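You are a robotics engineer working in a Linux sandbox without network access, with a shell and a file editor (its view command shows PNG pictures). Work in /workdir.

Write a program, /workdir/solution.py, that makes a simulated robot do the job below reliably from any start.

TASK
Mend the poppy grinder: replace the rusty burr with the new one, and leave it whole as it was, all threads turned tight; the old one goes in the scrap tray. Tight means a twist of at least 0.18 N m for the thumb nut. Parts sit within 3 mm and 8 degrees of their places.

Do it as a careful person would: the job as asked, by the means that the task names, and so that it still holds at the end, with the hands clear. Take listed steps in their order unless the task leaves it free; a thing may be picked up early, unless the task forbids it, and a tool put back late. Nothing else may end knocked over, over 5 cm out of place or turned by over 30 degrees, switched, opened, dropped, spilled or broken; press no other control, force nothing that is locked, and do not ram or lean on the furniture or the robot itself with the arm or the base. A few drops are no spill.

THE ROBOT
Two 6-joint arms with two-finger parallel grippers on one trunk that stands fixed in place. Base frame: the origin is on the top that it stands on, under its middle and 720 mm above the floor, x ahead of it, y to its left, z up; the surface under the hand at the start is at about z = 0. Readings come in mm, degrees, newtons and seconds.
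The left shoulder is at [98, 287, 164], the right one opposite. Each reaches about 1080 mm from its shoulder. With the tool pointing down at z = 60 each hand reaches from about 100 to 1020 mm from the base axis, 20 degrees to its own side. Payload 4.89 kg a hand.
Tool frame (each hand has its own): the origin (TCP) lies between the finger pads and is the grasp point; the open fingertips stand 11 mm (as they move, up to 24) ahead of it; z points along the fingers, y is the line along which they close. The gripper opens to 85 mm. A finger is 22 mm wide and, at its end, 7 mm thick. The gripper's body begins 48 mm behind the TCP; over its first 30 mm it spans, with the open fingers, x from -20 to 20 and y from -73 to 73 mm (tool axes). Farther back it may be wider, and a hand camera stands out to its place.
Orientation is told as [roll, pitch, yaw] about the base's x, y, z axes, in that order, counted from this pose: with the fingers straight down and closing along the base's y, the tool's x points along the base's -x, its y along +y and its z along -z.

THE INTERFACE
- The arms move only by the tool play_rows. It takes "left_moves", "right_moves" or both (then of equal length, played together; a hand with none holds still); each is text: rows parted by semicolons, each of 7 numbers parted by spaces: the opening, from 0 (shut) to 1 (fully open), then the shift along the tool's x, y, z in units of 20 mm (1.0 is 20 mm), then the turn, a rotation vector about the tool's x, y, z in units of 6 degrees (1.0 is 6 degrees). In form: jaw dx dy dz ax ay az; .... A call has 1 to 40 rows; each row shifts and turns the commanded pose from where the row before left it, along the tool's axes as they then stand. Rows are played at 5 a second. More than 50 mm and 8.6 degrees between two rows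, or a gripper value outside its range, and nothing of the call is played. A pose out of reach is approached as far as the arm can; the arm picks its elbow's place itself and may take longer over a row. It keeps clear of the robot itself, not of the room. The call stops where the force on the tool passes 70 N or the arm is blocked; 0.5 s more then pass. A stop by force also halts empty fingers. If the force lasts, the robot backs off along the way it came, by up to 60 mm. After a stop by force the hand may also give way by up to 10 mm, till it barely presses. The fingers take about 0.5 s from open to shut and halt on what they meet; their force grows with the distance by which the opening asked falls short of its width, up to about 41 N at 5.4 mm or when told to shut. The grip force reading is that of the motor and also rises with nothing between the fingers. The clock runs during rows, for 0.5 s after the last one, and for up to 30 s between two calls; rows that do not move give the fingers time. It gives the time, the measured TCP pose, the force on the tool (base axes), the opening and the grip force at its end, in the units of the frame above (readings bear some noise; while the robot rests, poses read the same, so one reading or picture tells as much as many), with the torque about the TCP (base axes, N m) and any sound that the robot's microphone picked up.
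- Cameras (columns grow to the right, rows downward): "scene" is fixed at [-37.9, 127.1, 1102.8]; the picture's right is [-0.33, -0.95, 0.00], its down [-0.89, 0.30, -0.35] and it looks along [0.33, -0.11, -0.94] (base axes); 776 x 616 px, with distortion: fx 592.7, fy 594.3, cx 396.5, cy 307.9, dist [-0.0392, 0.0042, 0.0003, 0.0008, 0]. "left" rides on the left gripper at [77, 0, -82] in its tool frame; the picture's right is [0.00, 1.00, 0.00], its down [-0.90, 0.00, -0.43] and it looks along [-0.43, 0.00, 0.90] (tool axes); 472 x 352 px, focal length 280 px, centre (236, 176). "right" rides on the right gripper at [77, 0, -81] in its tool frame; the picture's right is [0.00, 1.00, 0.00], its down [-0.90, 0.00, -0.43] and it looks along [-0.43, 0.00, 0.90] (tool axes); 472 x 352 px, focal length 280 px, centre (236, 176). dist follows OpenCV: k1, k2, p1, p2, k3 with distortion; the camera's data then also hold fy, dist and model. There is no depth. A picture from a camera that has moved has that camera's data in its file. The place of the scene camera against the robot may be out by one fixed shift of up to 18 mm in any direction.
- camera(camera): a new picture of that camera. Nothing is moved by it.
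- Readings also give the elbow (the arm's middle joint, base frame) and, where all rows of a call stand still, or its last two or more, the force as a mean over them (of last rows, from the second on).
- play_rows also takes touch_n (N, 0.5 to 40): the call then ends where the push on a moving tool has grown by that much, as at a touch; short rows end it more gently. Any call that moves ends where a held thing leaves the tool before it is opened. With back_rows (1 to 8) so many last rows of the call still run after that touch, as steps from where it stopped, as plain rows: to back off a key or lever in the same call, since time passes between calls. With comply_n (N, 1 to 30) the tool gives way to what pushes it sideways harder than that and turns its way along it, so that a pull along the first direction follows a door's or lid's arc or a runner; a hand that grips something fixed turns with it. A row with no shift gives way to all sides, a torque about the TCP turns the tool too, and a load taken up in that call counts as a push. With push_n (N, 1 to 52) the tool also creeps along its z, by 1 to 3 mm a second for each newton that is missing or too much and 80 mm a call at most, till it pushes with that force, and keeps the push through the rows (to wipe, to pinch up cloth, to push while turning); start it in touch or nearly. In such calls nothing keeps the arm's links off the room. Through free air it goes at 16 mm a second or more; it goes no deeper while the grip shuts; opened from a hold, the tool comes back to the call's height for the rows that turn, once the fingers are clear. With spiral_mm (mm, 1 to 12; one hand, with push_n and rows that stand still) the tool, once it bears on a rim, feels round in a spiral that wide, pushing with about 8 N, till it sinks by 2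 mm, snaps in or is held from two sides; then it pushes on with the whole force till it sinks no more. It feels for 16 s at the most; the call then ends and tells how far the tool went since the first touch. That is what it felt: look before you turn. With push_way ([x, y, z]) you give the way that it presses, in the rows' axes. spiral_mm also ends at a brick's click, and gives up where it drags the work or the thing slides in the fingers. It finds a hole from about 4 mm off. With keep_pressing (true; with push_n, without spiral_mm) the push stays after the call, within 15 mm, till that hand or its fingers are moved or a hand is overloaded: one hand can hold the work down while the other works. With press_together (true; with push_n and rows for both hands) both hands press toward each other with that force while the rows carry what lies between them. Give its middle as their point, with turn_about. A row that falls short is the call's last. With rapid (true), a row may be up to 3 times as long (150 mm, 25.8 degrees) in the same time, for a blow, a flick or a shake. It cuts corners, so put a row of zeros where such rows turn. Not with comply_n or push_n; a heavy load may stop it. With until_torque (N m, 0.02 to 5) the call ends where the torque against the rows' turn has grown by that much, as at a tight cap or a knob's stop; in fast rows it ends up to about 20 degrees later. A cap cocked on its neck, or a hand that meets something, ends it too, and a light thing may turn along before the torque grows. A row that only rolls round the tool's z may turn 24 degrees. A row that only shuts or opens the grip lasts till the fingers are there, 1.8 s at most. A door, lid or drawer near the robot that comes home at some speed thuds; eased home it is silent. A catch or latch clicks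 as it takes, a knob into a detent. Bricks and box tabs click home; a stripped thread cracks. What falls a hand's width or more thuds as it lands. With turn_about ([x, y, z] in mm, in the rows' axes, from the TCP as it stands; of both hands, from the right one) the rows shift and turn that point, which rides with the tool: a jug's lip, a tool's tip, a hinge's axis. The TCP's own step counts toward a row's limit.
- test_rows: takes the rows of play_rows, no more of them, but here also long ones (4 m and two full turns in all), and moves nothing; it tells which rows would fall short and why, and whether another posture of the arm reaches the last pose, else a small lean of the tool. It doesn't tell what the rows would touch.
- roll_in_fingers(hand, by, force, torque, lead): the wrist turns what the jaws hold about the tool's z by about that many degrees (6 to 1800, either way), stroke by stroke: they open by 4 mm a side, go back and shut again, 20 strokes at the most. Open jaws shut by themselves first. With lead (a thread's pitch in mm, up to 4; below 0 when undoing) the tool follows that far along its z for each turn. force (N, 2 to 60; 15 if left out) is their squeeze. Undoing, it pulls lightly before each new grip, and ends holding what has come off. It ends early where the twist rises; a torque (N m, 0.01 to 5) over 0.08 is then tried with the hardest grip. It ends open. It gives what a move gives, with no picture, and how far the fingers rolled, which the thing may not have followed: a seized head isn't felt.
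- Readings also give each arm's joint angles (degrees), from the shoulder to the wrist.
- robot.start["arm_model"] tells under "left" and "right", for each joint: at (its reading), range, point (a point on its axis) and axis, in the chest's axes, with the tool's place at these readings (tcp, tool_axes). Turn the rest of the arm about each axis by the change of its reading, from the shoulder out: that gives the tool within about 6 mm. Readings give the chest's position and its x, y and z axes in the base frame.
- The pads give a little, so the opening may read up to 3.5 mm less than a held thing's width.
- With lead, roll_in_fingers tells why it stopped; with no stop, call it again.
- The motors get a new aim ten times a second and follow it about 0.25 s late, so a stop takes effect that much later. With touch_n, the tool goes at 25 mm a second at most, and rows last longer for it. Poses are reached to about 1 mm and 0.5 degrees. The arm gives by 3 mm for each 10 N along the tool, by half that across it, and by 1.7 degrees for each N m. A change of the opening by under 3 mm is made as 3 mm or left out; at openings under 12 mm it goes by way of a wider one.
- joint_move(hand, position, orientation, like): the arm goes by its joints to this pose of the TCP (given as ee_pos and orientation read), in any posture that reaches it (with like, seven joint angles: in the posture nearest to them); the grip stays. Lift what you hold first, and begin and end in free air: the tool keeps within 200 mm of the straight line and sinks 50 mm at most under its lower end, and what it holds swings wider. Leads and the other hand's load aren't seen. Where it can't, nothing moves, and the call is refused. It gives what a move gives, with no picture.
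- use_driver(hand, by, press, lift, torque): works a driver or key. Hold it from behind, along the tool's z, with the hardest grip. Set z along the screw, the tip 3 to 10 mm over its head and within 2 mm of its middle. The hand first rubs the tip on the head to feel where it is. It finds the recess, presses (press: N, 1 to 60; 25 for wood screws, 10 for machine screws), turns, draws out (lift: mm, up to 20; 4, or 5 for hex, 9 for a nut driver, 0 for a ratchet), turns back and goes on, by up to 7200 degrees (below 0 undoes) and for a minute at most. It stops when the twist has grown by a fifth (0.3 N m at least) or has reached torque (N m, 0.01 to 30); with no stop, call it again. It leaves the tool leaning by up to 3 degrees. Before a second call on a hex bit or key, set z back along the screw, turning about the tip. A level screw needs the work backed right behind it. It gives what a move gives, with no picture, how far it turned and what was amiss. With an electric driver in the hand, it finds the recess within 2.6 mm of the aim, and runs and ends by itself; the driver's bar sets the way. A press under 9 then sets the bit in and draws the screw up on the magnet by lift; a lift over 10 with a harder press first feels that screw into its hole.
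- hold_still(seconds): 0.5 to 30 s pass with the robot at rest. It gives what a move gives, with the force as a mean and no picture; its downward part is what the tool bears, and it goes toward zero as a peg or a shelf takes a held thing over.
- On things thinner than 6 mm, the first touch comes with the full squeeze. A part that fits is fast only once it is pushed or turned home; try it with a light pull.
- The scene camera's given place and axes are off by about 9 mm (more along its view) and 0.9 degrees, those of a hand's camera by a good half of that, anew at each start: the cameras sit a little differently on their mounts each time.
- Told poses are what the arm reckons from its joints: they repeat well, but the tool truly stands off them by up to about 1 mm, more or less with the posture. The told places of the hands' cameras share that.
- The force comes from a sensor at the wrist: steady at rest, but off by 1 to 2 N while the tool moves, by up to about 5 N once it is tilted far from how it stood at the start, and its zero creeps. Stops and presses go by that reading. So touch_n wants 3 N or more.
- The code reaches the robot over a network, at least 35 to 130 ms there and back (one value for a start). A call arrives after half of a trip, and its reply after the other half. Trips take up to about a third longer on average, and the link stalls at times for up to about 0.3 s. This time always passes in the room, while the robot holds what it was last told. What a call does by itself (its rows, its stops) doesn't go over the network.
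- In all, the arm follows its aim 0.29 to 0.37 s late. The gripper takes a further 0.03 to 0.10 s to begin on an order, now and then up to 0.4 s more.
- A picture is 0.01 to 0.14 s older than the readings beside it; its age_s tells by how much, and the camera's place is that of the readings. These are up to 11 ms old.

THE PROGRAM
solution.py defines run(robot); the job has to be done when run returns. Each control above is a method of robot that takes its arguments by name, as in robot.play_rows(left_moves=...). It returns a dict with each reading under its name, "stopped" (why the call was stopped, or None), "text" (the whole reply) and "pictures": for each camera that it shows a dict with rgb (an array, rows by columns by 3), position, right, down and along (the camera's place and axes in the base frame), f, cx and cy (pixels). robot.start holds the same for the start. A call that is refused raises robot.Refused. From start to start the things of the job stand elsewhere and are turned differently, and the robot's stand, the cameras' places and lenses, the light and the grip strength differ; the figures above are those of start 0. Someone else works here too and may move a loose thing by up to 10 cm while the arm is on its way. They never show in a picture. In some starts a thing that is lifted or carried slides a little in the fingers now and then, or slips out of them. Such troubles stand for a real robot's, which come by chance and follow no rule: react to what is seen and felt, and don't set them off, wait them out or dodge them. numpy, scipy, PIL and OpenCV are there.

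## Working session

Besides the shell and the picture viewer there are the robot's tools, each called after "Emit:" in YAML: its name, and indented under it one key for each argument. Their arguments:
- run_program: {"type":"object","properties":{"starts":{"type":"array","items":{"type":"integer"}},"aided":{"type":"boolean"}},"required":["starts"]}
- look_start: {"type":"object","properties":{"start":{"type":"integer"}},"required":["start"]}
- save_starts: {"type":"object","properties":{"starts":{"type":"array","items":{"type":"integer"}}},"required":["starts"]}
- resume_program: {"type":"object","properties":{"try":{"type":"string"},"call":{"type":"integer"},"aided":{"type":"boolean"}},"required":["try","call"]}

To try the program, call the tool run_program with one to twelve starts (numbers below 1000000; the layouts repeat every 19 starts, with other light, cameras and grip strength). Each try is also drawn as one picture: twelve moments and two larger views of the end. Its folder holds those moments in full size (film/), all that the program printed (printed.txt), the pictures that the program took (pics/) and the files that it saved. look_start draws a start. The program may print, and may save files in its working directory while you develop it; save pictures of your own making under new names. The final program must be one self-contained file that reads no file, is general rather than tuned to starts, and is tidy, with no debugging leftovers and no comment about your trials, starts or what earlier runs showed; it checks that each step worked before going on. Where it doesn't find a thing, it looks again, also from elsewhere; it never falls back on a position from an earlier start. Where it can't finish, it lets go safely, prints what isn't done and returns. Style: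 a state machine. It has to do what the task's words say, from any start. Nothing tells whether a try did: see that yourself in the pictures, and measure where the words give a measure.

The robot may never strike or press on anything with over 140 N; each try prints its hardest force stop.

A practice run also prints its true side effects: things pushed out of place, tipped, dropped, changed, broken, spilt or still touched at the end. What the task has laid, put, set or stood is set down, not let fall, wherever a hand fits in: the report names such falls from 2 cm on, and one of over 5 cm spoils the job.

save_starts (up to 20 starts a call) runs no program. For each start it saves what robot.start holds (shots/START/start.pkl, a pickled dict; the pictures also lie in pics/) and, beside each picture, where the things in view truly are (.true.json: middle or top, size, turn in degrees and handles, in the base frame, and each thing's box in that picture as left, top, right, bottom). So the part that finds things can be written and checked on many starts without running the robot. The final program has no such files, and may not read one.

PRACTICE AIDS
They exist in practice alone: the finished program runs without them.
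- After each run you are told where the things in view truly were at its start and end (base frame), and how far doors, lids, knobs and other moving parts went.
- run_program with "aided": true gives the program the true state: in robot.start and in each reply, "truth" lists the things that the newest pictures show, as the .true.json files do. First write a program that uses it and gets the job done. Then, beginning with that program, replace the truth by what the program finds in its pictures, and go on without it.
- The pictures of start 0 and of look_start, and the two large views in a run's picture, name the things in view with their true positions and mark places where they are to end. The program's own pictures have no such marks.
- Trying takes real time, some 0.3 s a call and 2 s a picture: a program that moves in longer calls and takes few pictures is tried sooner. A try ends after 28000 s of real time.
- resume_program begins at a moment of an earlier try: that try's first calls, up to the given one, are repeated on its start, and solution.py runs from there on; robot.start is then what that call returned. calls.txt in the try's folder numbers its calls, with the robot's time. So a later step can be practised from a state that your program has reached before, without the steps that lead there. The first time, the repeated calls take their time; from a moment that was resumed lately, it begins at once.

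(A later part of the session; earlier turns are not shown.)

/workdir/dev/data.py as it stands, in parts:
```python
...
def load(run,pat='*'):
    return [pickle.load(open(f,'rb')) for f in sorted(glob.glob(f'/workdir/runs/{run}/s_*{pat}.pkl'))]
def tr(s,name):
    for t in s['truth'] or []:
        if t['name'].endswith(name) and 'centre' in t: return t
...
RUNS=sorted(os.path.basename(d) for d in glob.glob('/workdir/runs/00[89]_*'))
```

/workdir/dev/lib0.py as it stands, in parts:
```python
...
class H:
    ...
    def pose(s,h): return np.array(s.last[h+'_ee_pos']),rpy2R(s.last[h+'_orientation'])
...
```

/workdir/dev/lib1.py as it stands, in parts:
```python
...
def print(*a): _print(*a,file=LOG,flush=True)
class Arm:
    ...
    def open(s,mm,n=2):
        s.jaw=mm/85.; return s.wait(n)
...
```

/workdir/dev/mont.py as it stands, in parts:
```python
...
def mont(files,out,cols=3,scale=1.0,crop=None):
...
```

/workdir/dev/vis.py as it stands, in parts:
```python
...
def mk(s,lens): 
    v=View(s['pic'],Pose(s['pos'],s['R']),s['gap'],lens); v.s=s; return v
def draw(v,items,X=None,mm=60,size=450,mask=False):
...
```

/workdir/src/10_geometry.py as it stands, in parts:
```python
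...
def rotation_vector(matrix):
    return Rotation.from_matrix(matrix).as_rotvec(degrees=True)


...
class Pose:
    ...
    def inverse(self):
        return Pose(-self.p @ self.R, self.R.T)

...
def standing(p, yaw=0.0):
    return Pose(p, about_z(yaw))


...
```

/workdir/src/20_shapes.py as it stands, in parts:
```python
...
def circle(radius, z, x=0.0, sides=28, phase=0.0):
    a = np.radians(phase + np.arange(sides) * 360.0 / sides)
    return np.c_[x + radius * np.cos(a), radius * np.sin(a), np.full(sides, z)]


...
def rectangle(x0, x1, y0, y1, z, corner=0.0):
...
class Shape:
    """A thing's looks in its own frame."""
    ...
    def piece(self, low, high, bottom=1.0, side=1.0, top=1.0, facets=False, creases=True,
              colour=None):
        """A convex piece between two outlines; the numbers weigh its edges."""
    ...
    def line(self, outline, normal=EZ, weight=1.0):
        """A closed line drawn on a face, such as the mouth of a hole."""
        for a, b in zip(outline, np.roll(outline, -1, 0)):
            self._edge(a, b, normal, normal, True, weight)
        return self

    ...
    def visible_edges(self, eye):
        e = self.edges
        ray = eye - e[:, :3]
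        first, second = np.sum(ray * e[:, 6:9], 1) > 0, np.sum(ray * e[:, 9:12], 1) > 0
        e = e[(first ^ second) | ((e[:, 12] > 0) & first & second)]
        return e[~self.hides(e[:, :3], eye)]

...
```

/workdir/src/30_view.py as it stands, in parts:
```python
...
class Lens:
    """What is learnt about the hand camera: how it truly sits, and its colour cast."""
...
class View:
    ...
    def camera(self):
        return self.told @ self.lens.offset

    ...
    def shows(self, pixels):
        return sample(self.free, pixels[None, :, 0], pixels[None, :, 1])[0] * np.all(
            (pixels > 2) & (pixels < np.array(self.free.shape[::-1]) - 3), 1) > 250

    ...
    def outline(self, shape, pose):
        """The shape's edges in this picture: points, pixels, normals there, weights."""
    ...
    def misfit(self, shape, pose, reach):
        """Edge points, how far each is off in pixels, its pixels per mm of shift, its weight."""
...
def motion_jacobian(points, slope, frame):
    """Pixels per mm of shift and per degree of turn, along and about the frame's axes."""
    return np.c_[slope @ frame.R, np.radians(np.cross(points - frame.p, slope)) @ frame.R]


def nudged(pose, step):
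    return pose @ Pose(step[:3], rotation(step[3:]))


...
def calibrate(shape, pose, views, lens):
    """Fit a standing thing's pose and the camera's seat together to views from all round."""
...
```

```bash
cd /workdir && cat src/30_view.py dev/vis.py dev/data.py dev/mont.py tmp/t1.py
```

```text
# --------------------------------------------------------------------------
# Pictures and model fitting
# --------------------------------------------------------------------------

def ramp(x, zero, one):
    return np.clip((x - zero) / (one - zero), 0, 1)


def sample(image, u, v):
    return cv2.remap(image, u.astype(np.float32), v.astype(np.float32), cv2.INTER_LINEAR,
                     borderMode=cv2.BORDER_REPLICATE)


class Lens:
    """What is learnt about the hand camera: how it truly sits, and its colour cast."""

    def __init__(self):
        self.offset = Pose()
        self.gain = np.ones(3, np.float32)


class View:
    """One picture of the hand camera, with the hand's pose and opening at that time."""

    WAYS = 8

    def __init__(self, picture, tool, gap, lens):
        self.rgb, self.tool, self.lens = picture["rgb"], tool, lens
        self.f, self.centre = picture["f"], np.array([picture["cx"], picture["cy"]])
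        axes = np.column_stack([picture["right"], picture["down"], picture["along"]])
        self.told = Pose(picture["position"], Rotation.from_matrix(axes).as_matrix())
        self.tone = cv2.GaussianBlur(np.log(self.rgb.astype(np.float32) + 25), (0, 0), 0.7)
        self.free = np.full(self.rgb.shape[:2], 255, np.uint8)
        self._maps = {}
        self._cover_fingers(gap)

    @property
    def camera(self):
        return self.told @ self.lens.offset

    def _cover_fingers(self, gap):
        tip, inner = fingertip(gap), gap / 2
        for side in (-1, 1):
            for width, y0, y1, z0, z1 in ((12, inner - 0.5, inner + 9, tip - 39, tip + 1),
                                          (13, inner + 5, inner + 18, tip - 45, tip - 7),
                                          (20, inner + 1, inner + 45, tip - 62, tip - 37)):
                box = [(x, side * y, z) for x in (-width, width) for y in (y0, y1) for z in (z0, z1)]
                self.cover(self.tool(box))

    def cover(self, points):
        """Leave out what lies behind the hull of these points."""
        hull = cv2.convexHull(np.round(np.clip(self.project(points), -5e3, 5e3)).astype(np.int32))
        cv2.fillConvexPoly(self.free, hull, 0)

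    def project(self, points):
        c = self.camera.inverse()(points)
        return self.centre + self.f * c[..., :2] / np.maximum(c[..., 2:], 1.0)

    def locate(self, pixel, z):
        """The point at height z that this pixel shows."""
        camera = self.camera
        ray = camera.R @ np.append((pixel - self.centre) / self.f, 1)
        return camera.p + ray * (z - camera.p[2]) / min(ray[2], -1e-3)

    def scale(self, point):
        """Pixels to the millimetre at this point."""
        return self.f / max(self.camera.inverse()(point)[2], 1.0)

    def shows(self, pixels):
        return sample(self.free, pixels[None, :, 0], pixels[None, :, 1])[0] * np.all(
            (pixels > 2) & (pixels < np.array(self.free.shape[::-1]) - 3), 1) > 250

    def sees(self, points):
        return bool(np.all(self.shows(self.project(np.atleast_2d(points)))))

    def edge_maps(self):
        """For each of WAYS directions, how well an edge across it shows at each pixel."""
        if "edges" not in self._maps:
            gx = cv2.Sobel(self.tone, cv2.CV_32F, 1, 0, scale=0.125)
            gy = cv2.Sobel(self.tone, cv2.CV_32F, 0, 1, scale=0.125)
            xx, yy, xy = (gx * gx).mean(2), (gy * gy).mean(2), (gx * gy).mean(2)
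            size, way = np.sqrt(xx + yy), 0.5 * np.arctan2(2 * xy, xx - yy)
            crest = size / (cv2.dilate(size, np.ones((3, 3), np.uint8)) + 1e-6)
            strength = size ** 2 / (size ** 2 + 0.022 ** 2) * crest ** 2
            self._maps["edges"] = [
                cv2.GaussianBlur(strength * np.cos(way - k * np.pi / self.WAYS) ** 8, (0, 0), 0.6)
                .astype(np.float32) for k in range(self.WAYS)]
        return self._maps["edges"]

    def colour_map(self, name):
        if name not in self._maps:
            rgb = cv2.GaussianBlur(self.rgb.astype(np.float32), (0, 0), 0.8) * self.lens.gain + 6
            self._maps[name] = COLOURS[name](*np.log(rgb).transpose(2, 0, 1)).astype(np.float32)
        return self._maps[name]

    def outline(self, shape, pose):
        """The shape's edges in this picture: points, pixels, normals there, weights."""
        edges = shape.visible_edges(pose.inverse()(self.camera.p))
        points = pose(edges[:, :3])
        pixels = self.project(points)
        along = self.project(points + edges[:, 3:6] @ pose.R.T) - pixels
        length = np.linalg.norm(along, axis=1) + 1e-9
        normals = along[:, ::-1] * [1, -1] / length[:, None]
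        return points, pixels, normals, edges[:, 13] * length / self.scale(pose.p)

    def nearest_edges(self, pixels, normals, reach):
        """Along each normal: the distance to the likeliest edge, and how clear it is."""
        steps = np.arange(-reach - 1.5, reach + 1.6, 0.5)
        line = pixels[:, None] + normals[:, None] * steps[:, None]
        aside = (normals[:, ::-1] * [1, -1])[:, None]
        rows = [sample(self.tone, *(line + k * aside).transpose(2, 0, 1)) for k in (-1, 0, 1)]
        profile = sum(rows) / 3
        across = np.sqrt(((profile[:, 2:] - profile[:, :-2]) ** 2).mean(2))
        lengthwise = np.sqrt(((rows[2] - rows[0])[:, 1:-1] ** 2).mean(2)) / 2
        left, middle, right = across[:, :-2], across[:, 1:-1], across[:, 2:]
        clear = middle ** 2 / (middle ** 2 + 0.025 ** 2 + 3 * lengthwise[:, 1:-1] ** 2)
        clear *= (middle >= left) & (middle > right)
        steps = steps[2:-2]
        best = np.argmax(clear * middle ** 0.25 * np.exp(-0.7 * (steps / reach) ** 2), 1)
        pick = np.arange(len(best)), best
        bend = np.minimum(left[pick] - 2 * middle[pick] + right[pick], -1e-9)
        nudge = np.clip(0.5 * (left[pick] - right[pick]) / bend, -1, 1)
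        return steps[best] + 0.5 * nudge, clear[pick]

    def misfit(self, shape, pose, reach):
        """Edge points, how far each is off in pixels, its pixels per mm of shift, its weight."""
        points, pixels, normals, weights = self.outline(shape, pose)
        keep = self.shows(pixels) if len(pixels) else np.zeros(0, bool)
        if not keep.any():
            return np.zeros((0, 3)), np.zeros(0), np.zeros((0, 3)), np.zeros(0)
        points, pixels, normals = points[keep], pixels[keep], normals[keep]
        off, clear = self.nearest_edges(pixels, normals, reach)
        camera = self.camera
        depth = camera.inverse()(points)[:, 2:]
        slope = np.c_[normals * self.f, -np.sum(normals * (pixels - self.centre), 1)] / depth
        return points, off, slope @ camera.R.T, weights[keep] * clear

    def template(self, shape, pose):
        """The maps that should be high where the shape stands: (map, pixels, weights) each."""
        _, pixels, normals, weights = self.outline(shape, pose)
        way = np.round(np.arctan2(normals[:, 1], normals[:, 0]) * self.WAYS / np.pi) % self.WAYS
        edges = [(image, pixels[way == k], weights[way == k])
                 for k, image in enumerate(self.edge_maps()) if np.any(way == k)]
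        paint = [(self.colour_map(colour), self.project(pose(points)), weights)
                 for colour, points, weights in shape.visible_paint(pose.inverse()(self.camera.p))
                 if len(points)]
        return edges, paint

    def support(self, shape, pose):
        """How well edges and colours bear this pose out, 0 to 1 each, and the share in view."""
        result = []
        for terms in self.template(shape, pose):
            found = seen = total = 0.0
            for image, pixels, weights in terms:
                shown = weights * self.shows(pixels)
                found += shown @ sample(image, pixels[None, :, 0], pixels[None, :, 1])[0]
                seen, total = seen + shown.sum(), total + weights.sum()
            result.append((found / seen if seen else 0.5, seen / total if total else 0.0))
        return result[0][0], result[1][0], result[0][1]


def solve_robustly(jacobian, off, weights, prior, drift, tolerance):
    """Least squares that ignores stray edges. prior: 1 / spread; drift: way come so far."""
    step = np.zeros(len(prior))
    for _ in range(4):
        w = weights / (1 + ((off - jacobian @ step) / tolerance) ** 2) ** 2
        step = np.linalg.solve((jacobian.T * w) @ jacobian + np.diag(prior ** 2),
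                               (jacobian.T * w) @ off - prior ** 2 * drift)
    return step


def motion_jacobian(points, slope, frame):
    """Pixels per mm of shift and per degree of turn, along and about the frame's axes."""
    return np.c_[slope @ frame.R, np.radians(np.cross(points - frame.p, slope)) @ frame.R]


def nudged(pose, step):
    return pose @ Pose(step[:3], rotation(step[3:]))


def fit(shape, pose, views, spread, reaches=(4, 3, 2, 1.5)):
    """Move the pose onto the pictures' edges; spread bounds shift and turn in its own axes."""
    prior, drift = 1 / np.array(spread, float), np.zeros(6)
    for reach in reaches:
        points, off, slope, weights = map(
            np.concatenate, zip(*(view.misfit(shape, pose, reach) for view in views)))
        step = solve_robustly(motion_jacobian(points, slope, pose), off, weights, prior, drift,
                              0.6 * reach)
        pose, drift = nudged(pose, step), drift + step
    return pose


def calibrate(shape, pose, views, lens):
    """Fit a standing thing's pose and the camera's seat together to views from all round."""
    prior = 1 / np.array([50, 50, 1, 0.05, 0.05, 20, 4, 4, 4, 0.5, 0.5, 0.5])
    drift = np.zeros(12)
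    for reach in (12, 10, 8, 6, 4, 3, 2, 2, 1.5):
        rows = []
        for view in views:
            points, off, slope, weights = view.misfit(shape, pose, reach)
            rows.append((np.c_[motion_jacobian(points, slope, pose),
                               -motion_jacobian(points, slope, view.camera)], off, weights))
        step = solve_robustly(*map(np.concatenate, zip(*rows)), prior, drift, 0.6 * reach)
        pose, lens.offset = nudged(pose, step[:6]), nudged(lens.offset, step[6:])
        drift += step
    return pose


import sys,glob; sys.path.insert(0,'/workdir/dev')
from data import *; from mont import mont
for f in sorted(glob.glob('/workdir/src/[0-3]*.py')): exec(compile(open(f).read(),f,'exec'))
def mk(s,lens): 
    v=View(s['pic'],Pose(s['pos'],s['R']),s['gap'],lens); v.s=s; return v
def draw(v,items,X=None,mm=60,size=450,mask=False):
    rgb=v.rgb[:,:,::-1].copy()
    if mask: rgb[v.free==0]=rgb[v.free==0]//2+np.array([90,0,0],np.uint8)
    if X is None: k=size/472; u=np.array([236,176.]); W,H=size,int(size*352/472)
    else: u=v.project(X); k=size/2/(mm*v.scale(X)); W=H=size
    M=np.array([[k,0,W/2-k*u[0]],[0,k,H/2-k*u[1]]]); im=cv2.warpAffine(rgb,M,(W,H),flags=cv2.INTER_CUBIC)
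    for sh,po in items:
        _,px,_,_=v.outline(sh,po)
        if len(px)==0: continue
        for p,ok in zip(px,v.shows(px)):
            q=M@np.append(p,1); cv2.circle(im,tuple(np.round(q*16).astype(int)),16,(0,255,0) if ok else (0,0,255),-1,cv2.LINE_AA,4)
    return im
import pickle,glob,numpy as np,cv2,os
def load(run,pat='*'):
    return [pickle.load(open(f,'rb')) for f in sorted(glob.glob(f'/workdir/runs/{run}/s_*{pat}.pkl'))]
def tr(s,name):
    for t in s['truth'] or []:
        if t['name'].endswith(name) and 'centre' in t: return t
def proj(p,X):
    d=np.asarray(X)-p['position']; return np.array([p['cx']+p['f']*(d@p['right'])/(d@p['along']),p['cy']+p['f']*(d@p['down'])/(d@p['along'])])
def crop(s,X,mm,size=300):
    p=s['pic']; u=proj(p,X); r=mm*p['f']/((np.asarray(X)-p['position'])@p['along']); k=size/2/r
    M=np.array([[k,0,size/2-k*u[0]],[0,k,size/2-k*u[1]]]); return cv2.warpAffine(p['rgb'][:,:,::-1],M,(size,size),flags=cv2.INTER_CUBIC)
RUNS=sorted(os.path.basename(d) for d in glob.glob('/workdir/runs/00[89]_*'))
import sys,cv2,numpy as np,os
def mont(files,out,cols=3,scale=1.0,crop=None):
    ims=[]
    for f in files:
        im=cv2.imread(f) if isinstance(f,str) else f
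        if crop: im=im[crop[1]:crop[3],crop[0]:crop[2]]
        im=cv2.resize(im,None,fx=scale,fy=scale,interpolation=cv2.INTER_CUBIC if scale>1 else cv2.INTER_AREA)
        if isinstance(f,str): cv2.putText(im,os.path.basename(f)[:-4],(4,16),0,.55,(0,0,255),2)
        ims.append(im)
    h=max(i.shape[0] for i in ims); w=max(i.shape[1] for i in ims)
    rows=(len(ims)+cols-1)//cols
    c=np.zeros((rows*h,cols*w,3),np.uint8)
    for j,im in enumerate(ims): c[(j//cols)*h:(j//cols)*h+im.shape[0],(j%cols)*w:(j%cols)*w+im.shape[1]]=im
    cv2.imwrite(out,c)
if __name__=='__main__':
    mont(sys.argv[4:],sys.argv[1],int(sys.argv[2]),float(sys.argv[3]))
exec(open('/workdir/dev/vis.py').read())
def grinder(rim=53,rz=68,rin=50,pz=28,rc=18,hx=75,y0=-70,y1=60,nr=15.6,nz=118,kx=84,kr=12):
    s=Shape(4)
    s.piece(rectangle(-hx,hx,y0,y1,12,rc),rectangle(-hx,hx,y0,y1,pz,rc),creases=False)
    s.piece(circle(34,pz),circle(34,52),0,0,0)
    s.piece(circle(30,52,sides=72),circle(rim,rz,sides=72),0,0,2)
    s.piece(circle(15.5,77),circle(15.5,89),0,0,0)
    s.piece(circle(nr,106),circle(nr,nz),0,1,3,creases=False)
    s.piece(rectangle(0,90,-7,7,81),rectangle(0,90,-7,7,88),0,0,0)
    s.piece(circle(kr,90,kx),circle(kr,113,kx),0,1,0)
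    return s
G=grinder(); ims=[]
for r in ['009_start2','009_start7']:
    lens=Lens(); ss=load(r)[:7]; vs=[mk(s,lens) for s in ss]; t=tr(ss[0],'nut')
    po=calibrate(G,standing([*t['centre'][:2],0],t['yaw']),vs,lens)
    print(r,po.p.round(2),round(po.yaw,1),t['centre'],t['yaw'],lens.offset.p.round(2),rotation_vector(lens.offset.R).round(2))
    ims+=[draw(v,[(G,po)],po([0,0,70]),105,600,True) for v in (vs[1],vs[3],vs[5])]
mont(ims,'tmp/m.png',3,1)
```

```bash
cd /workdir && cat dev/lib1.py dev/e7.py
```

```text
import numpy as np, cv2, pickle
from scipy.spatial.transform import Rotation as Rot
R0=np.diag([-1.,1.,-1.])
def rpy2R(o): return Rot.from_euler('xyz',o,degrees=True).as_matrix()@R0
def Rz(a): return Rot.from_euler('z',a,degrees=True).as_matrix()
def down(yaw): return Rz(yaw)@R0
def wrap(a,p=360.): return (a+p/2)%p-p/2
SHOTS=[]
LOG=open('log.txt','w'); _print=print
def print(*a): _print(*a,file=LOG,flush=True)
class Arm:
    def __init__(s,robot,h):
        s.r=robot; s.h=h; s.last=robot.start
        if h+'_ee_pos' not in s.last: s.last=robot.hold_still(seconds=.5)
        s.jaw=min(1,s.gap/85.) if s.last[h+'_finger_force']<5 else 0.
        s.sync()
    pos=property(lambda s:np.array(s.last[s.h+'_ee_pos']))
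    R=property(lambda s:rpy2R(s.last[s.h+'_orientation']))
    gap=property(lambda s:s.last[s.h+'_finger_gap'])
    F=property(lambda s:np.array(s.last[s.h+'_wrist_force']))
    def sync(s):
        s.cp,s.cR=s.pos,s.R
        q=s.last[s.h+'_joint angles']; g=q[0]-q[6]
        x=-s.cR[:,0]; y=np.degrees(np.arctan2(x[1],x[0]))
        s.yaw=g+wrap(y-g) if s.h=='right' else y
        s.rows=[]
    def log(s,tag):
        r=s.last;h=s.h
        print('%-14s %.1f'%(tag,r['t']),*r[h+'_ee_pos'],'|',*r[h+'_orientation'],'| e',*np.round(s.pos-s.cp,1),'| F',*r[h+'_wrist_force'],'| T',*r[h+'_wrist_torque'],'| g',r[h+'_finger_gap'],r[h+'_finger_force'],(r['stopped'] or '')[:90],r.get('sound',''))
    def row(s,d=(0,0,0),rv=(0,0,0)):
        s.rows.append([s.jaw,*(s.cR.T@np.array(d,float)/20),*(np.degrees(rv)/6)])
        s.cp=s.cp+d; s.cR=s.cR@Rot.from_rotvec(rv).as_matrix()
        return s
    def wait(s,n):
        for _ in range(n): s.row()
        return s
    def open(s,mm,n=2):
        s.jaw=mm/85.; return s.wait(n)
    def roll(s,by,step=23.5):
        n=int(np.ceil(abs(by)/step))
        for _ in range(n): s.row(rv=np.radians([0,0,-by/n]))
        s.yaw+=by
        return s
    def to(s,p,yaw=None,lean=None,step=40):
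        yaw=s.yaw if yaw is None else yaw
        p=np.array(p,float); L=np.eye(3) if lean is None else lean
        n=int(max(1,np.ceil(np.linalg.norm(p-s.cp)/step)))
        extra=abs(yaw-s.yaw)-8*n
        if extra>0: s.roll(np.sign(yaw-s.yaw)*extra)
        L0=Rot.from_matrix(s.cR@down(s.yaw).T).as_rotvec(); L1=Rot.from_matrix(L).as_rotvec()
        n=int(max(n,np.ceil(np.hypot(np.degrees(np.linalg.norm(L1-L0)),yaw-s.yaw)/8.2)))
        p0,y0=s.cp,s.yaw
        for i in range(1,n+1):
            u=i/n
            R=Rot.from_rotvec(L0+(L1-L0)*u).as_matrix()@down(y0+(yaw-y0)*u)
            s.row((p-p0)/n,Rot.from_matrix(s.cR.T@R).as_rotvec())
        s.yaw=yaw
        return s
    def go(s,tag='',**k):
        rows,s.rows=s.rows,[]
        for i in range(0,len(rows),40):
            t='; '.join(' '.join('%.5f'%v for v in r) for r in rows[i:i+40])
            s.last=s.r.play_rows(**{s.h+'_moves':t},**k)
            if s.last['stopped']: break
        s.log(tag)
        head=s.last['text'].split('\nt:')[0]
        ex={k:v for k,v in s.last.items() if not k.startswith(('left','right','chest')) and k not in('text','truth','pictures','t','stopped')}
        ex={k:v for k,v in ex.items() if not k.startswith('stopped in')}
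        if ex or not head.startswith('t:'): print('     >>',ex,'' if head.startswith('t:') else head[:250])
        if s.last['stopped'] and 'as much as was asked' not in s.last['stopped'] and 'push_n' not in k and 'until_torque' not in k:
            print(s.last['text'][:600]); s.sync(); raise RuntimeError('STOPPED '+s.last['stopped'])
        if s.last['stopped'] or 'push_n' in k or 'comply_n' in k: s.sync()
        elif np.linalg.norm(s.pos-s.cp)>12: raise RuntimeError('fell short')
        return s.last
    def shot(s,name,*names):
        r=s.r.camera(camera=s.h); p=r['pictures'][s.h]
        name='%02d_%s'%(len(SHOTS),name); SHOTS.append(name)
        pickle.dump(dict(name=name,cam=s.h,pic=p,pos=s.pos,R=s.R,gap=s.gap,truth=r.get('truth')),open('s_'+name+'.pkl','wb'))
        for x in r.get('truth') or []:
            if any(n in x['name'] for n in names) and 'centre' in x: print('      #',x['name'][-10:],*x['centre'],'yaw',x['yaw'],'tilt',x['tilt'],x['foot_top_z'])
        return r
    def aim(s,target,dist,yaw,tilt):
        L=Rz(yaw)@Rot.from_euler('y',-tilt,degrees=True).as_matrix()@Rz(-yaw); R=L@down(yaw)
        c=np.array(target)-dist*(R@np.array([-.43,0,.903]))
        return s.to(c-R@np.array([77,0,-82.]),yaw,L)
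def truth(r,name):
    for x in r['truth']:
        if name in x['name'] and 'centre' in x: return x
def swing(l,to=132):
    p=l.cp-[60,420,0]; a0=np.degrees(np.arctan2(p[1],p[0])); r0=np.hypot(*p[:2]); y0=l.yaw; z0=p[2]
    n=int(abs(to-a0)/4.8)+1
    for i in range(1,n+1):
        u=i/n; an=a0+(to-a0)*u; r=r0+(540-r0)*u
        l.to([60+r*np.cos(np.radians(an)),420+r*np.sin(np.radians(an)),z0+(400-z0)*min(1,3*u)],y0+an-a0,step=50)
    l.go('swing')
def run(robot):
    a=Arm(robot,'right')
    try: run2(robot,a)
    except RuntimeError as e:
        _print(e); print('ERR',e); a.rows=[]; a.last=robot.hold_still(seconds=2); a.log('still'); a.sync(); a.shot('lost','burr','nut','collar','crank')
        a.open(85).to([*a.cp[:2],200]).go('up'); a.shot('lost','burr','nut','collar','crank'); p=a.cp
        a.to([200,70,390],0).go('ov'); a.shot('lost','burr','nut','collar','crank')
def run2(robot,a):
    l=Arm(robot,'left'); swing(l)
    K={}
    def look(name,*n):
        r=a.shot(name,*n)
        for t in r['truth']:
            if 'centre' in t:
                o=K.get(t['name'])
                if o and a.last['right_finger_force']<5 and np.linalg.norm(np.subtract(o['centre'],t['centre']))>3 and t['name'] not in held: print('   MOVED',t['name'],o['centre'],t['centre'],t['tilt'])
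                K[t['name']]=t
        held.clear()
    held=set()
    C=lambda n:np.array(K[n]['centre'])
    NUT,COL,CR,OLD,NEW,TRAY='thumb nut','thrust collar','poppy grinder crank','rusty burr','new burr','scrap tray'
    def fix(p,yaw=None):
        a.to(p,yaw).go('go'); e=np.array(p)-a.pos
        if np.hypot(*e[:2])>.35: a.cp=a.cp-e; a.to(p).go('fix')
    def near(yaw,per): 
        q=a.last['right_joint angles'][0]; c=[yaw+k*per for k in range(-8,9) if abs(yaw+k*per-q)<150]
        return min(c,key=lambda v:abs(v-a.yaw))
    a.jaw=1; a.to([200,70,390],0).go('ov'); look('ov0'); a.aim([370,100,0],520,0,-14).go('ov'); look('ov1')
    x,y,_=C(NUT); g=K[NUT]['yaw']; u=np.array([np.cos(np.radians(g)),np.sin(np.radians(g)),0]); v=np.array([-u[1],u[0],0]); G=np.array([x,y,0]); Z=np.array([0,0,1.])
    q1=lambda:a.last['right_joint angles'][0]
    for yaw,z in ((20,230),(110,160),(200,200),(-10,160),(-100,165)):
        a.to([x,y,z],yaw).go('cal'); look('cal')
    lo=q1()-158
    a.open(46,0).to([x,y,150],lo).to([x,y,126],step=12).go('over')
    z=126
    for i in range(10):
        a.open(0,1).roll(316).to([x,y,z+4]).wait(1).go('stroke')
        if a.pos[2]>z+3.0 and a.F[2]>-4: break
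        z+=1.25*316/360
        a.to([x,y,z]).open(44,1).roll(-316)
    def check(name,w):
        look('hold_'+name.split()[-1],name); held.add(name)
        if abs(a.gap-w)>3.5: raise RuntimeError('LOST '+name)
    def put(name,p,zt,w,yaw=None,high=150):
        a.to([*p[:2],high],yaw).to([*p[:2],zt+10]).go('carry'); check(name,w); a.to([*p[:2],zt-8],step=5).go('down',touch_n=4)
        a.open(w+20).to([*p[:2],zt+45]).go('up'); look('put_'+name.split()[-1],name)
    a.to([x,y,150],step=10).go('lift'); check(NUT,31.5)
    put(NUT,G+175*v+10*u,36,31.5,120)
    a.to([*a.cp[:2],150]).to([x,y,160],g+180).go('over'); look('stack_collar')
    a.open(40,0).to([x,y,114.5],step=15).open(0,1).go('collar'); a.to([x,y,148],step=8).go('lift'); check(COL,24)
    put(COL,G+175*v+85*u,38,24,60)
    a.to([*a.cp[:2],150]).to([x,y,160],g).go('over'); look('stack_crank')
    a.open(46,0).to([x,y,102],step=15).open(0,1).go('crank'); a.to([x,y,114],step=4).to([x,y,145],step=12).go('lift'); check(CR,31)
    put(CR,G+108*v+30*u,37,31)
    a.to([*a.cp[:2],150]).to([x,y,160],g+90).go('over'); look('stack_old')
    a.open(36,0).to([x,y,102],step=15).open(0,1).go('burr'); a.to([x,y,112],step=4).to([x,y,182],step=14).go('lift'); check(OLD,16)
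    t=C(TRAY); d=np.array([np.cos(np.radians(a.yaw)),np.sin(np.radians(a.yaw)),0])
    a.to([*(t+20*d)[:2],190]).go('to tray'); look('tray',TRAY); t=C(TRAY)
    a.to([*t[:2],130]).go('to tray'); look('tray',TRAY); t=C(TRAY)
    put(OLD,t,79,16,high=130)
    b=C(NEW); a.jaw=1; a.to([*a.cp[:2],190]).to([*b[:2],190],60).go('to new'); look('new',NEW); b=C(NEW)
    for yaw in (130,0):
        a.to([*b[:2],150],yaw).go('new'); look('new',NEW); b=C(NEW)
    if K[NEW]['tilt']>3:
        ti=np.radians(K[NEW]['tilt']); ax=np.cos(ti)*Z-np.sin(ti)*u; L=Rot.from_rotvec(np.cross(Z,ax)/np.sin(ti)*ti).as_matrix()
        a.to(b+ax*85,g+90,L).go('tilted'); look('new_t',NEW)
        a.open(50,0).to(b+ax*27,lean=L,step=12).open(0,1).go('neck'); look('hold_neck',NEW)
        p=G+90*v-115*u; a.to(a.cp+60*Z,lean=L).to([*p[:2],120]).to([*p[:2],75]).go('carry'); a.to([*p[:2],50],step=5).go('down',touch_n=4)
        a.open(50).to([*p[:2],125]).go('up'); held.add(NEW); look('new',NEW); b=C(NEW)
    hy=near(K[NEW]['yaw']+30,60)
    a.open(50,0).to([*b[:2],125],hy+90).go('new'); look('new',NEW); b=C(NEW)
    a.to([*b[:2],63],step=15).open(0,1).go('neck'); look('hold_neck',NEW)
    a.open(44,1).to([*b[:2],75]).to([*b[:2],75],hy).open(0,1).go('hex'); check(NEW,16)
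    a.to([*b[:2],183]).go('lift'); fix([x,y,181],near(g+93,60)); check(NEW,16)
    def insert(ztouch,zseat,step=4):
        a.to([*a.cp[:2],ztouch-7],step=2.5).go('enter',touch_n=4)
        if a.last['stopped']:
            a.wait(5).go('SPIRAL',push_n=6,spiral_mm=4); print(a.last['text'][:300])
        a.to([*a.cp[:2],zseat-5],step=step).go('seat',touch_n=6)
    insert(175,102,5); look('seated',NEW)
    a.open(36).to([x,y,160]).go('up'); look('stack_new',NEW)
    def fetch(name,p_of,zt,w,yaw_of,twice):
        p=p_of(); a.open(w+24,0).to([*a.cp[:2],max(a.cp[2],150)]).to([*p[:2],150],yaw_of()).to([*p[:2],zt+55]).go('to '+name[-6:]); look('see_'+name.split()[-1],name); p=p_of()
        a.to([*p[:2],zt+30],yaw_of()).to([*p[:2],zt],step=12).open(0,1).go('grip')
        if twice: a.open(w+14,1).roll(-90 if a.yaw>q1() else 90).open(0,1).go('grip2')
        check(name,w)
    def hub():
        an=np.radians(K[CR]['yaw']); return C(CR)-41.3*np.array([np.cos(an),np.sin(an),0])
    fetch(CR,hub,37,31,lambda:K[CR]['yaw'],False)
    a.to([*a.cp[:2],143]).go('lift'); fix([x,y,143],g+3); check(CR,31)
    a.to([x,y,118],step=10).go('down'); insert(113,102); look('seated',CR,NEW)
    a.open(46).to([x,y,160]).go('up'); look('stack_crank',CR,NEW)
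    fetch(COL,lambda:C(COL),37.5,24,lambda:0,True)
    a.to([*a.cp[:2],145]).go('lift'); fix([x,y,143],g+180); check(COL,24)
    insert(137.5,116); look('seated',COL,CR)
    a.open(42).to([x,y,160]).go('up'); look('stack_collar',COL,CR)
    fetch(NUT,lambda:C(NUT),36.5,31.5,lambda:110,True)
    a.to([*a.cp[:2],145]).go('lift'); hi=lo+316; fix([x,y,143],hi); check(NUT,31.5)
    a.to([*a.cp[:2],125],step=2.5).go('enter',touch_n=4); look('seated',NUT,COL)
    a.row([0,0,-1.5]); z=a.pos[2]
    caught=False
    for i in range(12):
        a.open(0,1).roll(-315).go('screw',until_torque=.12)
        if a.last['stopped']: break
        if not caught:
            a.row([0,0,4]).wait(1).go('pull'); look('nut',NUT,CR); a.row([0,0,-4])
            if a.F[2]>-4: a.roll(315).go('NOT CAUGHT'); continue
            caught=True; a.row([0,0,1.0])
        else: a.row([0,0,-1.1])
        a.open(44,1).roll(315)
    look('nut',NUT,CR)
    if a.yaw<lo+130: a.open(44,1).roll(135).open(0,1)
    for i in range(11):
        a.roll(-12,6).wait(2).go('tight')
        if abs(a.last['right_wrist_torque'][2])>.30: break
    a.open(50).to([x,y,200]).go('up'); look('end',NUT,CR,COL,NEW)
```

View /workdir/tmp/m.png

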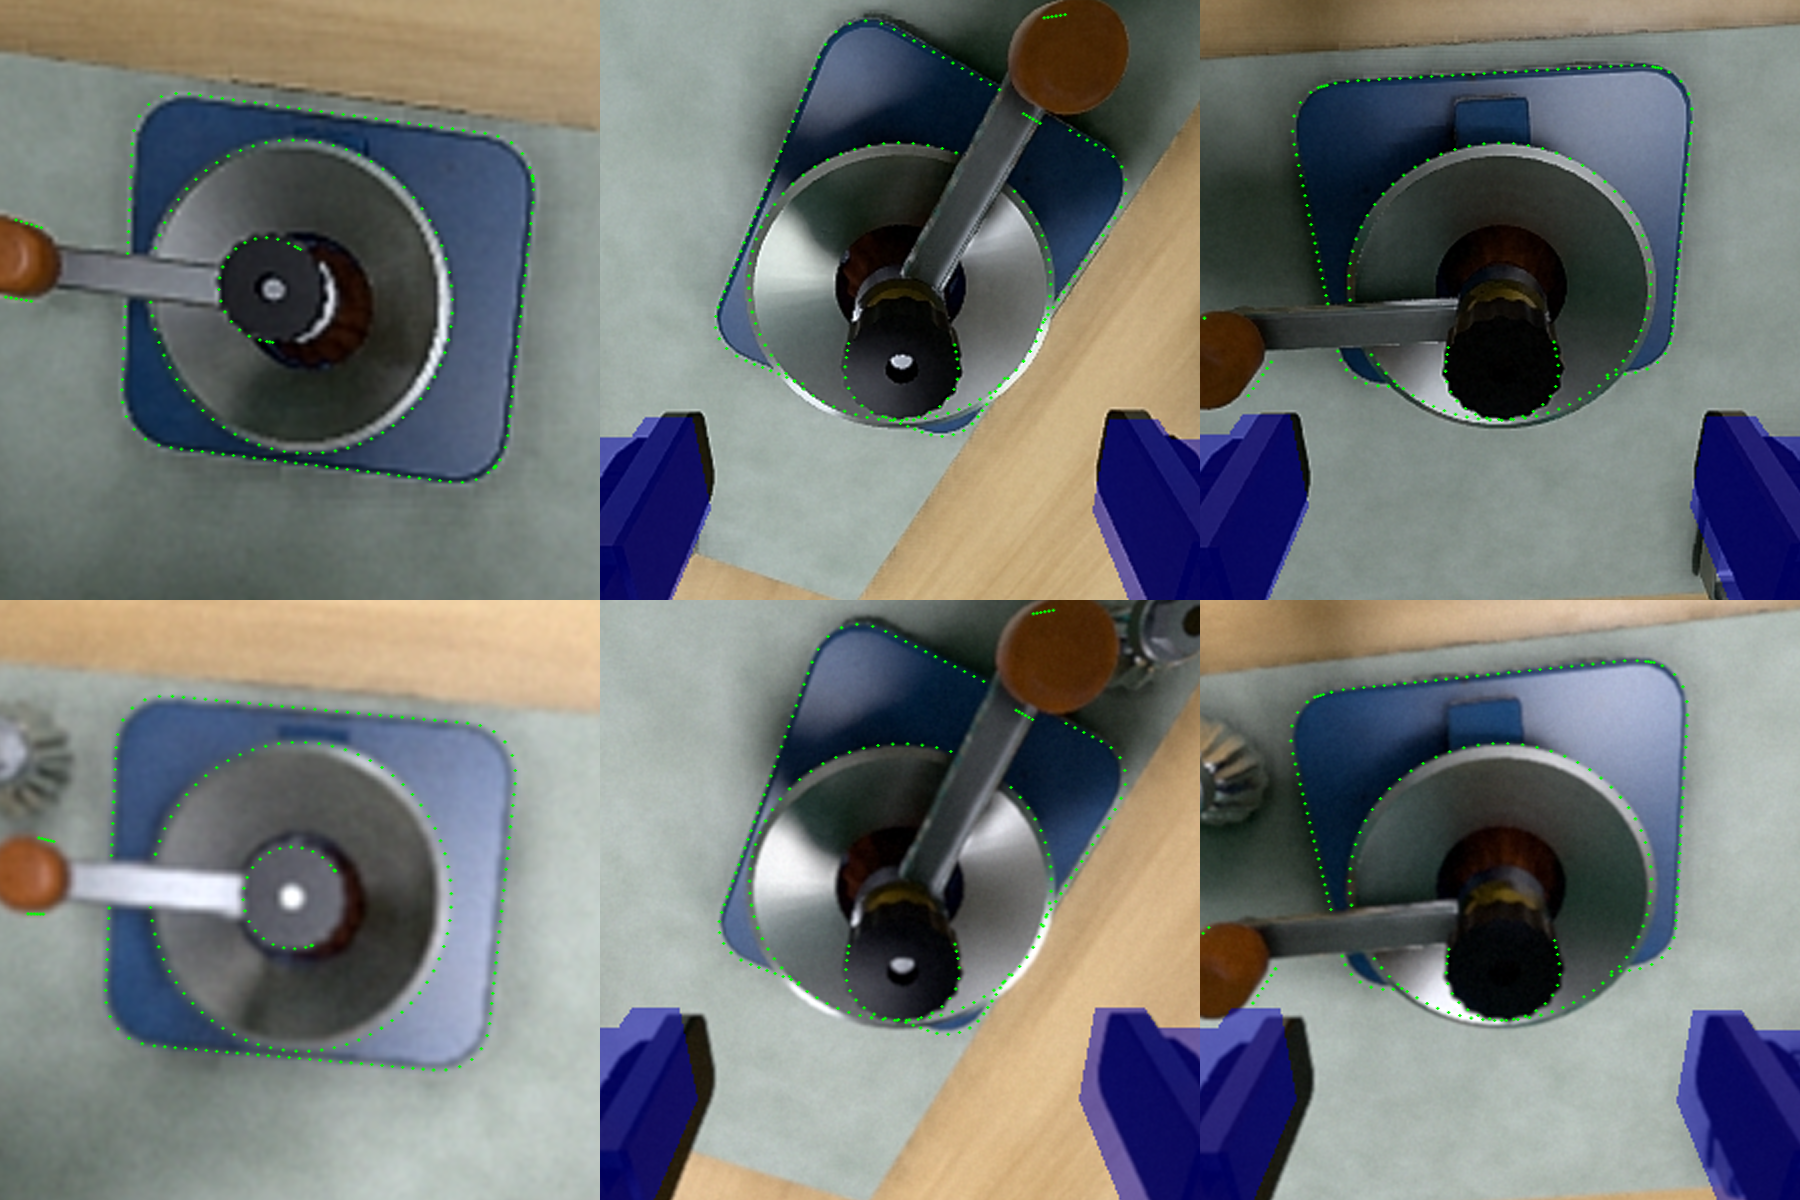

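View /workdir/start0/pics/000_scene.png

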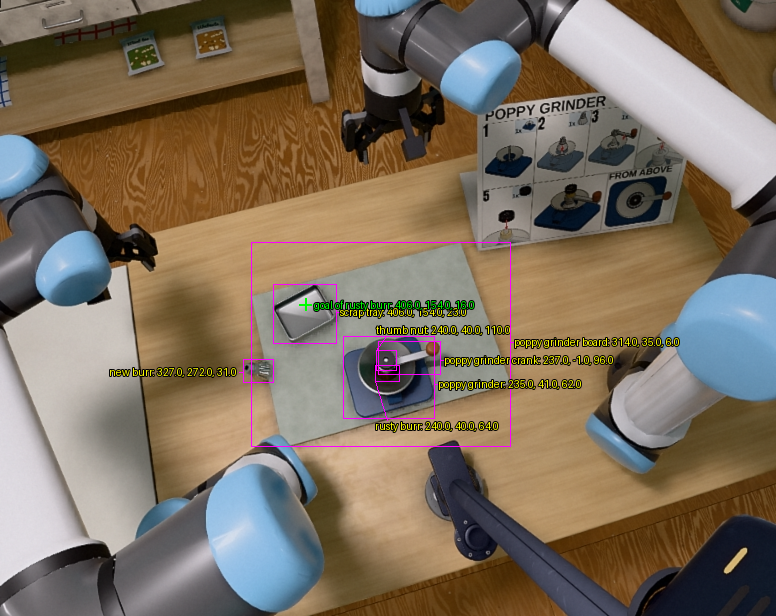

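```bash
cd /workdir && cat > dev/dimfit.py <<'EOF'
exec(open('/workdir/dev/vis.py').read())
def with_derivs(builder,dims,free):
    s=builder(**dims); D=[]
    for k in free:
        t=builder(**{**dims,k:dims[k]+1e-4})
        D.append((t.edges[:,:3]-s.edges[:,:3])/1e-4 if t.edges.shape==s.edges.shape else np.zeros((len(s.edges),3)))
    s.edges=np.c_[s.edges,np.hstack(D)] if D else s.edges
    return s
def rows_for(v,s,pose,reach):
    e=s.visible_edges(pose.inverse()(v.camera.p))
    if not len(e): return None
    _,px,_,_=v.outline(s,pose); keep=v.shows(px)
    pts,off,slope,w=v.misfit(s,pose,reach)
    if not len(pts): return None
    D=e[keep,14:].reshape(len(pts),-1,3)@pose.R.T
    return pts,off,slope,w,np.einsum('nkc,nc->nk',D,slope)
def dimfit(builder,dims,free,obs,poses,spread,lenses=None,reaches=(8,6,4,3,2,2,1.5,1.5),dimspread=5):
    """obs: list of (view,pose key); lenses: list of lenses to refine"""
    keys=list(poses); nd=len(free); lenses=lenses or []
    N=nd+6*len(keys)+6*len(lenses); prior=np.r_[[1/dimspread]*nd,np.tile(1/np.array(spread,float),len(keys)),np.tile(1/np.array([3,3,3,.4,.4,.4]),len(lenses))]
    drift=np.zeros(N)
    for i,l in enumerate(lenses): o=nd+6*len(keys)+6*i; drift[o:o+6]=np.r_[l.offset.p,rotation_vector(l.offset.R)]
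    for reach in reaches:
        s=with_derivs(builder,dims,free); R=[]
        for v,k in obs:
            r=rows_for(v,s,poses[k],reach)
            if r is None: continue
            pts,off,slope,w,Jd=r; idx=list(range(nd))+list(range(nd+6*keys.index(k),nd+6*keys.index(k)+6)); J=np.c_[Jd,motion_jacobian(pts,slope,poses[k])]
            if v.lens in lenses:
                o=nd+6*len(keys)+6*lenses.index(v.lens); idx+=list(range(o,o+6)); J=np.c_[J,-motion_jacobian(pts,slope,v.camera)]
            R.append((np.array(idx),J,off,w))
        step=np.zeros(N)
        for _ in range(4):
            H=np.diag(prior**2); b=-prior**2*drift
            for idx,J,off,w in R:
                ww=w/(1+((off-J@step[idx])/(.6*reach))**2)**2
                H[np.ix_(idx,idx)]+=(J.T*ww)@J; b[idx]+=(J.T*ww)@off
            step=np.linalg.solve(H,b)
        drift+=step
        for i,k in enumerate(free): dims[k]+=step[i]
        for i,k in enumerate(keys): poses[k]=nudged(poses[k],step[nd+6*i:nd+6*i+6])
        for i,l in enumerate(lenses): o=nd+6*len(keys)+6*i; l.offset=nudged(l.offset,step[o:o+6])
    return dims
EOF
cat > tmp/t2.py <<'EOF'
exec(open('/workdir/dev/dimfit.py').read())
def grinder(rim,rz,pz,rc,hx,y0,y1,nr,nz,kx,kr,kz,aw,az,br):
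    s=Shape(4)
    s.piece(rectangle(-hx,hx,y0,y1,12,rc),rectangle(-hx,hx,y0,y1,pz,rc),creases=False)
    s.piece(circle(34,pz),circle(34,52),0,0,0)
    s.piece(circle(30,52,sides=72),circle(rim,rz,sides=72),0,0,2)
    s.piece(circle(15.5,77),circle(15.5,89),0,0,0)
    s.piece(circle(nr,106),circle(nr,nz),0,1,3,creases=False)
    s.line(circle(br,nz,sides=12),weight=2)
    s.piece(rectangle(0,90,-7,7,81),rectangle(0,90,-7,7,88),0,0,0)
    s.piece(circle(kr,90,kx),circle(kr,kz,kx),0,0,0)
    return s
dims=dict(rim=53,rz=71,pz=28,rc=18,hx=75,y0=-70,y1=60,nr=15.6,nz=118,kx=84,kr=12,kz=113,aw=7,az=88,br=4.3)
obs=[];poses={};lenses=[];T={}
for r in RUNS:
    lens=Lens(); ss=load(r)[:7]; t=tr(ss[0],'nut'); T[r]=t
    vs=[mk(s,lens) for s in ss if 'cal' in s['name'] or 'ov0' in s['name']]
    poses[r]=calibrate(grinder(**dims),standing([*t['centre'][:2],0],t['yaw']),vs,lens)
    obs+=[(v,r) for v in vs]; lenses.append(lens)
dims=dimfit(grinder,dims,['rim','rz','pz','rc','hx','y0','y1','nr','br'],obs,poses,[50,50,.01,.01,.01,20],lenses)
print({k:round(v,2) for k,v in dims.items()})
for r,l in zip(RUNS,lenses): print(r,(poses[r].p[:2]-T[r]['centre'][:2]).round(2),round(poses[r].p[2],2),round(poses[r].yaw-T[r]['yaw'],1),l.offset.p.round(2),rotation_vector(l.offset.R).round(2))
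print(np.mean([l.offset.p for l in lenses],0))
G=grinder(**dims)
mont([draw(v,[(G,poses[r])],poses[r]([0,0,70]),105,600,True) for v,r in [obs[i] for i in (49,51,53,14,16,17)]],'tmp/m.png',3,1)
EOF
time python3 tmp/t2.py
```

```text
{'rim': np.float64(52.29), 'rz': np.float64(74.14), 'pz': np.float64(25.6), 'rc': np.float64(19.65), 'hx': np.float64(74.72), 'y0': np.float64(-69.49), 'y1': np.float64(59.53), 'nr': np.float64(16.01), 'nz': 118, 'kx': 84, 'kr': 12, 'kz': 113, 'aw': 7, 'az': 88, 'br': np.float64(4.53)}
008_start0 [-0.47  0.31] -0.76 0.1 [ -4.77   1.98 -10.8 ] [-0.37 -0.27  0.22]
008_start1 [-0.08  1.05] -0.42 -0.1 [-3.83  3.93 -3.24] [-0.3  -0.37  0.45]
008_start14 [-0.12  0.08] 0.65 -0.3 [ 1.61 -3.29  9.82] [-0.54  0.31  1.05]
008_start5 [ 0.03 -0.25] -0.14 -0.2 [ 0.82  3.38 -1.7 ] [ 0.05 -0.33  0.46]
009_start10 [0.   0.05] -0.38 -0.0 [-4.78  3.   -4.25] [ 0.01 -0.02 -0.32]
009_start11 [-0.03 -0.34] 0.47 0.2 [-1.93  0.52 11.58] [-0.35 -0.22  0.21]
009_start12 [-0.39  0.57] -0.18 -0.1 [ 5.51 -1.87 -3.56] [-0.18 -0.17 -0.19]
009_start13 [-0.65  0.86] 0.47 -0.6 [-0.62 -1.38  8.18] [-0.5  -0.45  0.09]
009_start15 [-0.46  0.43] 0.13 0.4 [-0.86 -2.71  0.63] [ 0.03  0.08 -0.16]
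009_start2 [0.67 0.19] -0.3 -0.0 [-2.22  1.78 -4.64] [-0.7   0.65  0.38]
009_start3 [ 0.64 -0.07] -0.51 -0.8 [ 0.65  2.77 -5.47] [ 0.2  -0.09  0.22]
009_start4 [0.13 0.11] -0.4 -0.3 [-2.24 -0.03 -6.2 ] [ 0.04  0.37 -0.25]
009_start6 [-0.26  0.06] -0.07 -0.5 [ 3.06 -0.06 -0.18] [0.31 0.22 0.43]
009_start7 [-0.25  0.94] -0.3 0.2 [-3.2   0.25 -4.06] [-0.32 -0.22  0.33]
009_start8 [0.48 0.32] -0.31 -0.4 [ 0.96 -0.56 -3.84] [ 0.06 -0.27  0.09]
009_start9 [-0.2   0.04] 0.51 0.4 [-1.81  2.69  9.77] [-0.05 -0.17 -0.35]
[-0.85388243  0.64948613 -0.49710108]
real	0m10.338s
user	0m7.434s
sys	0m0.925s
```

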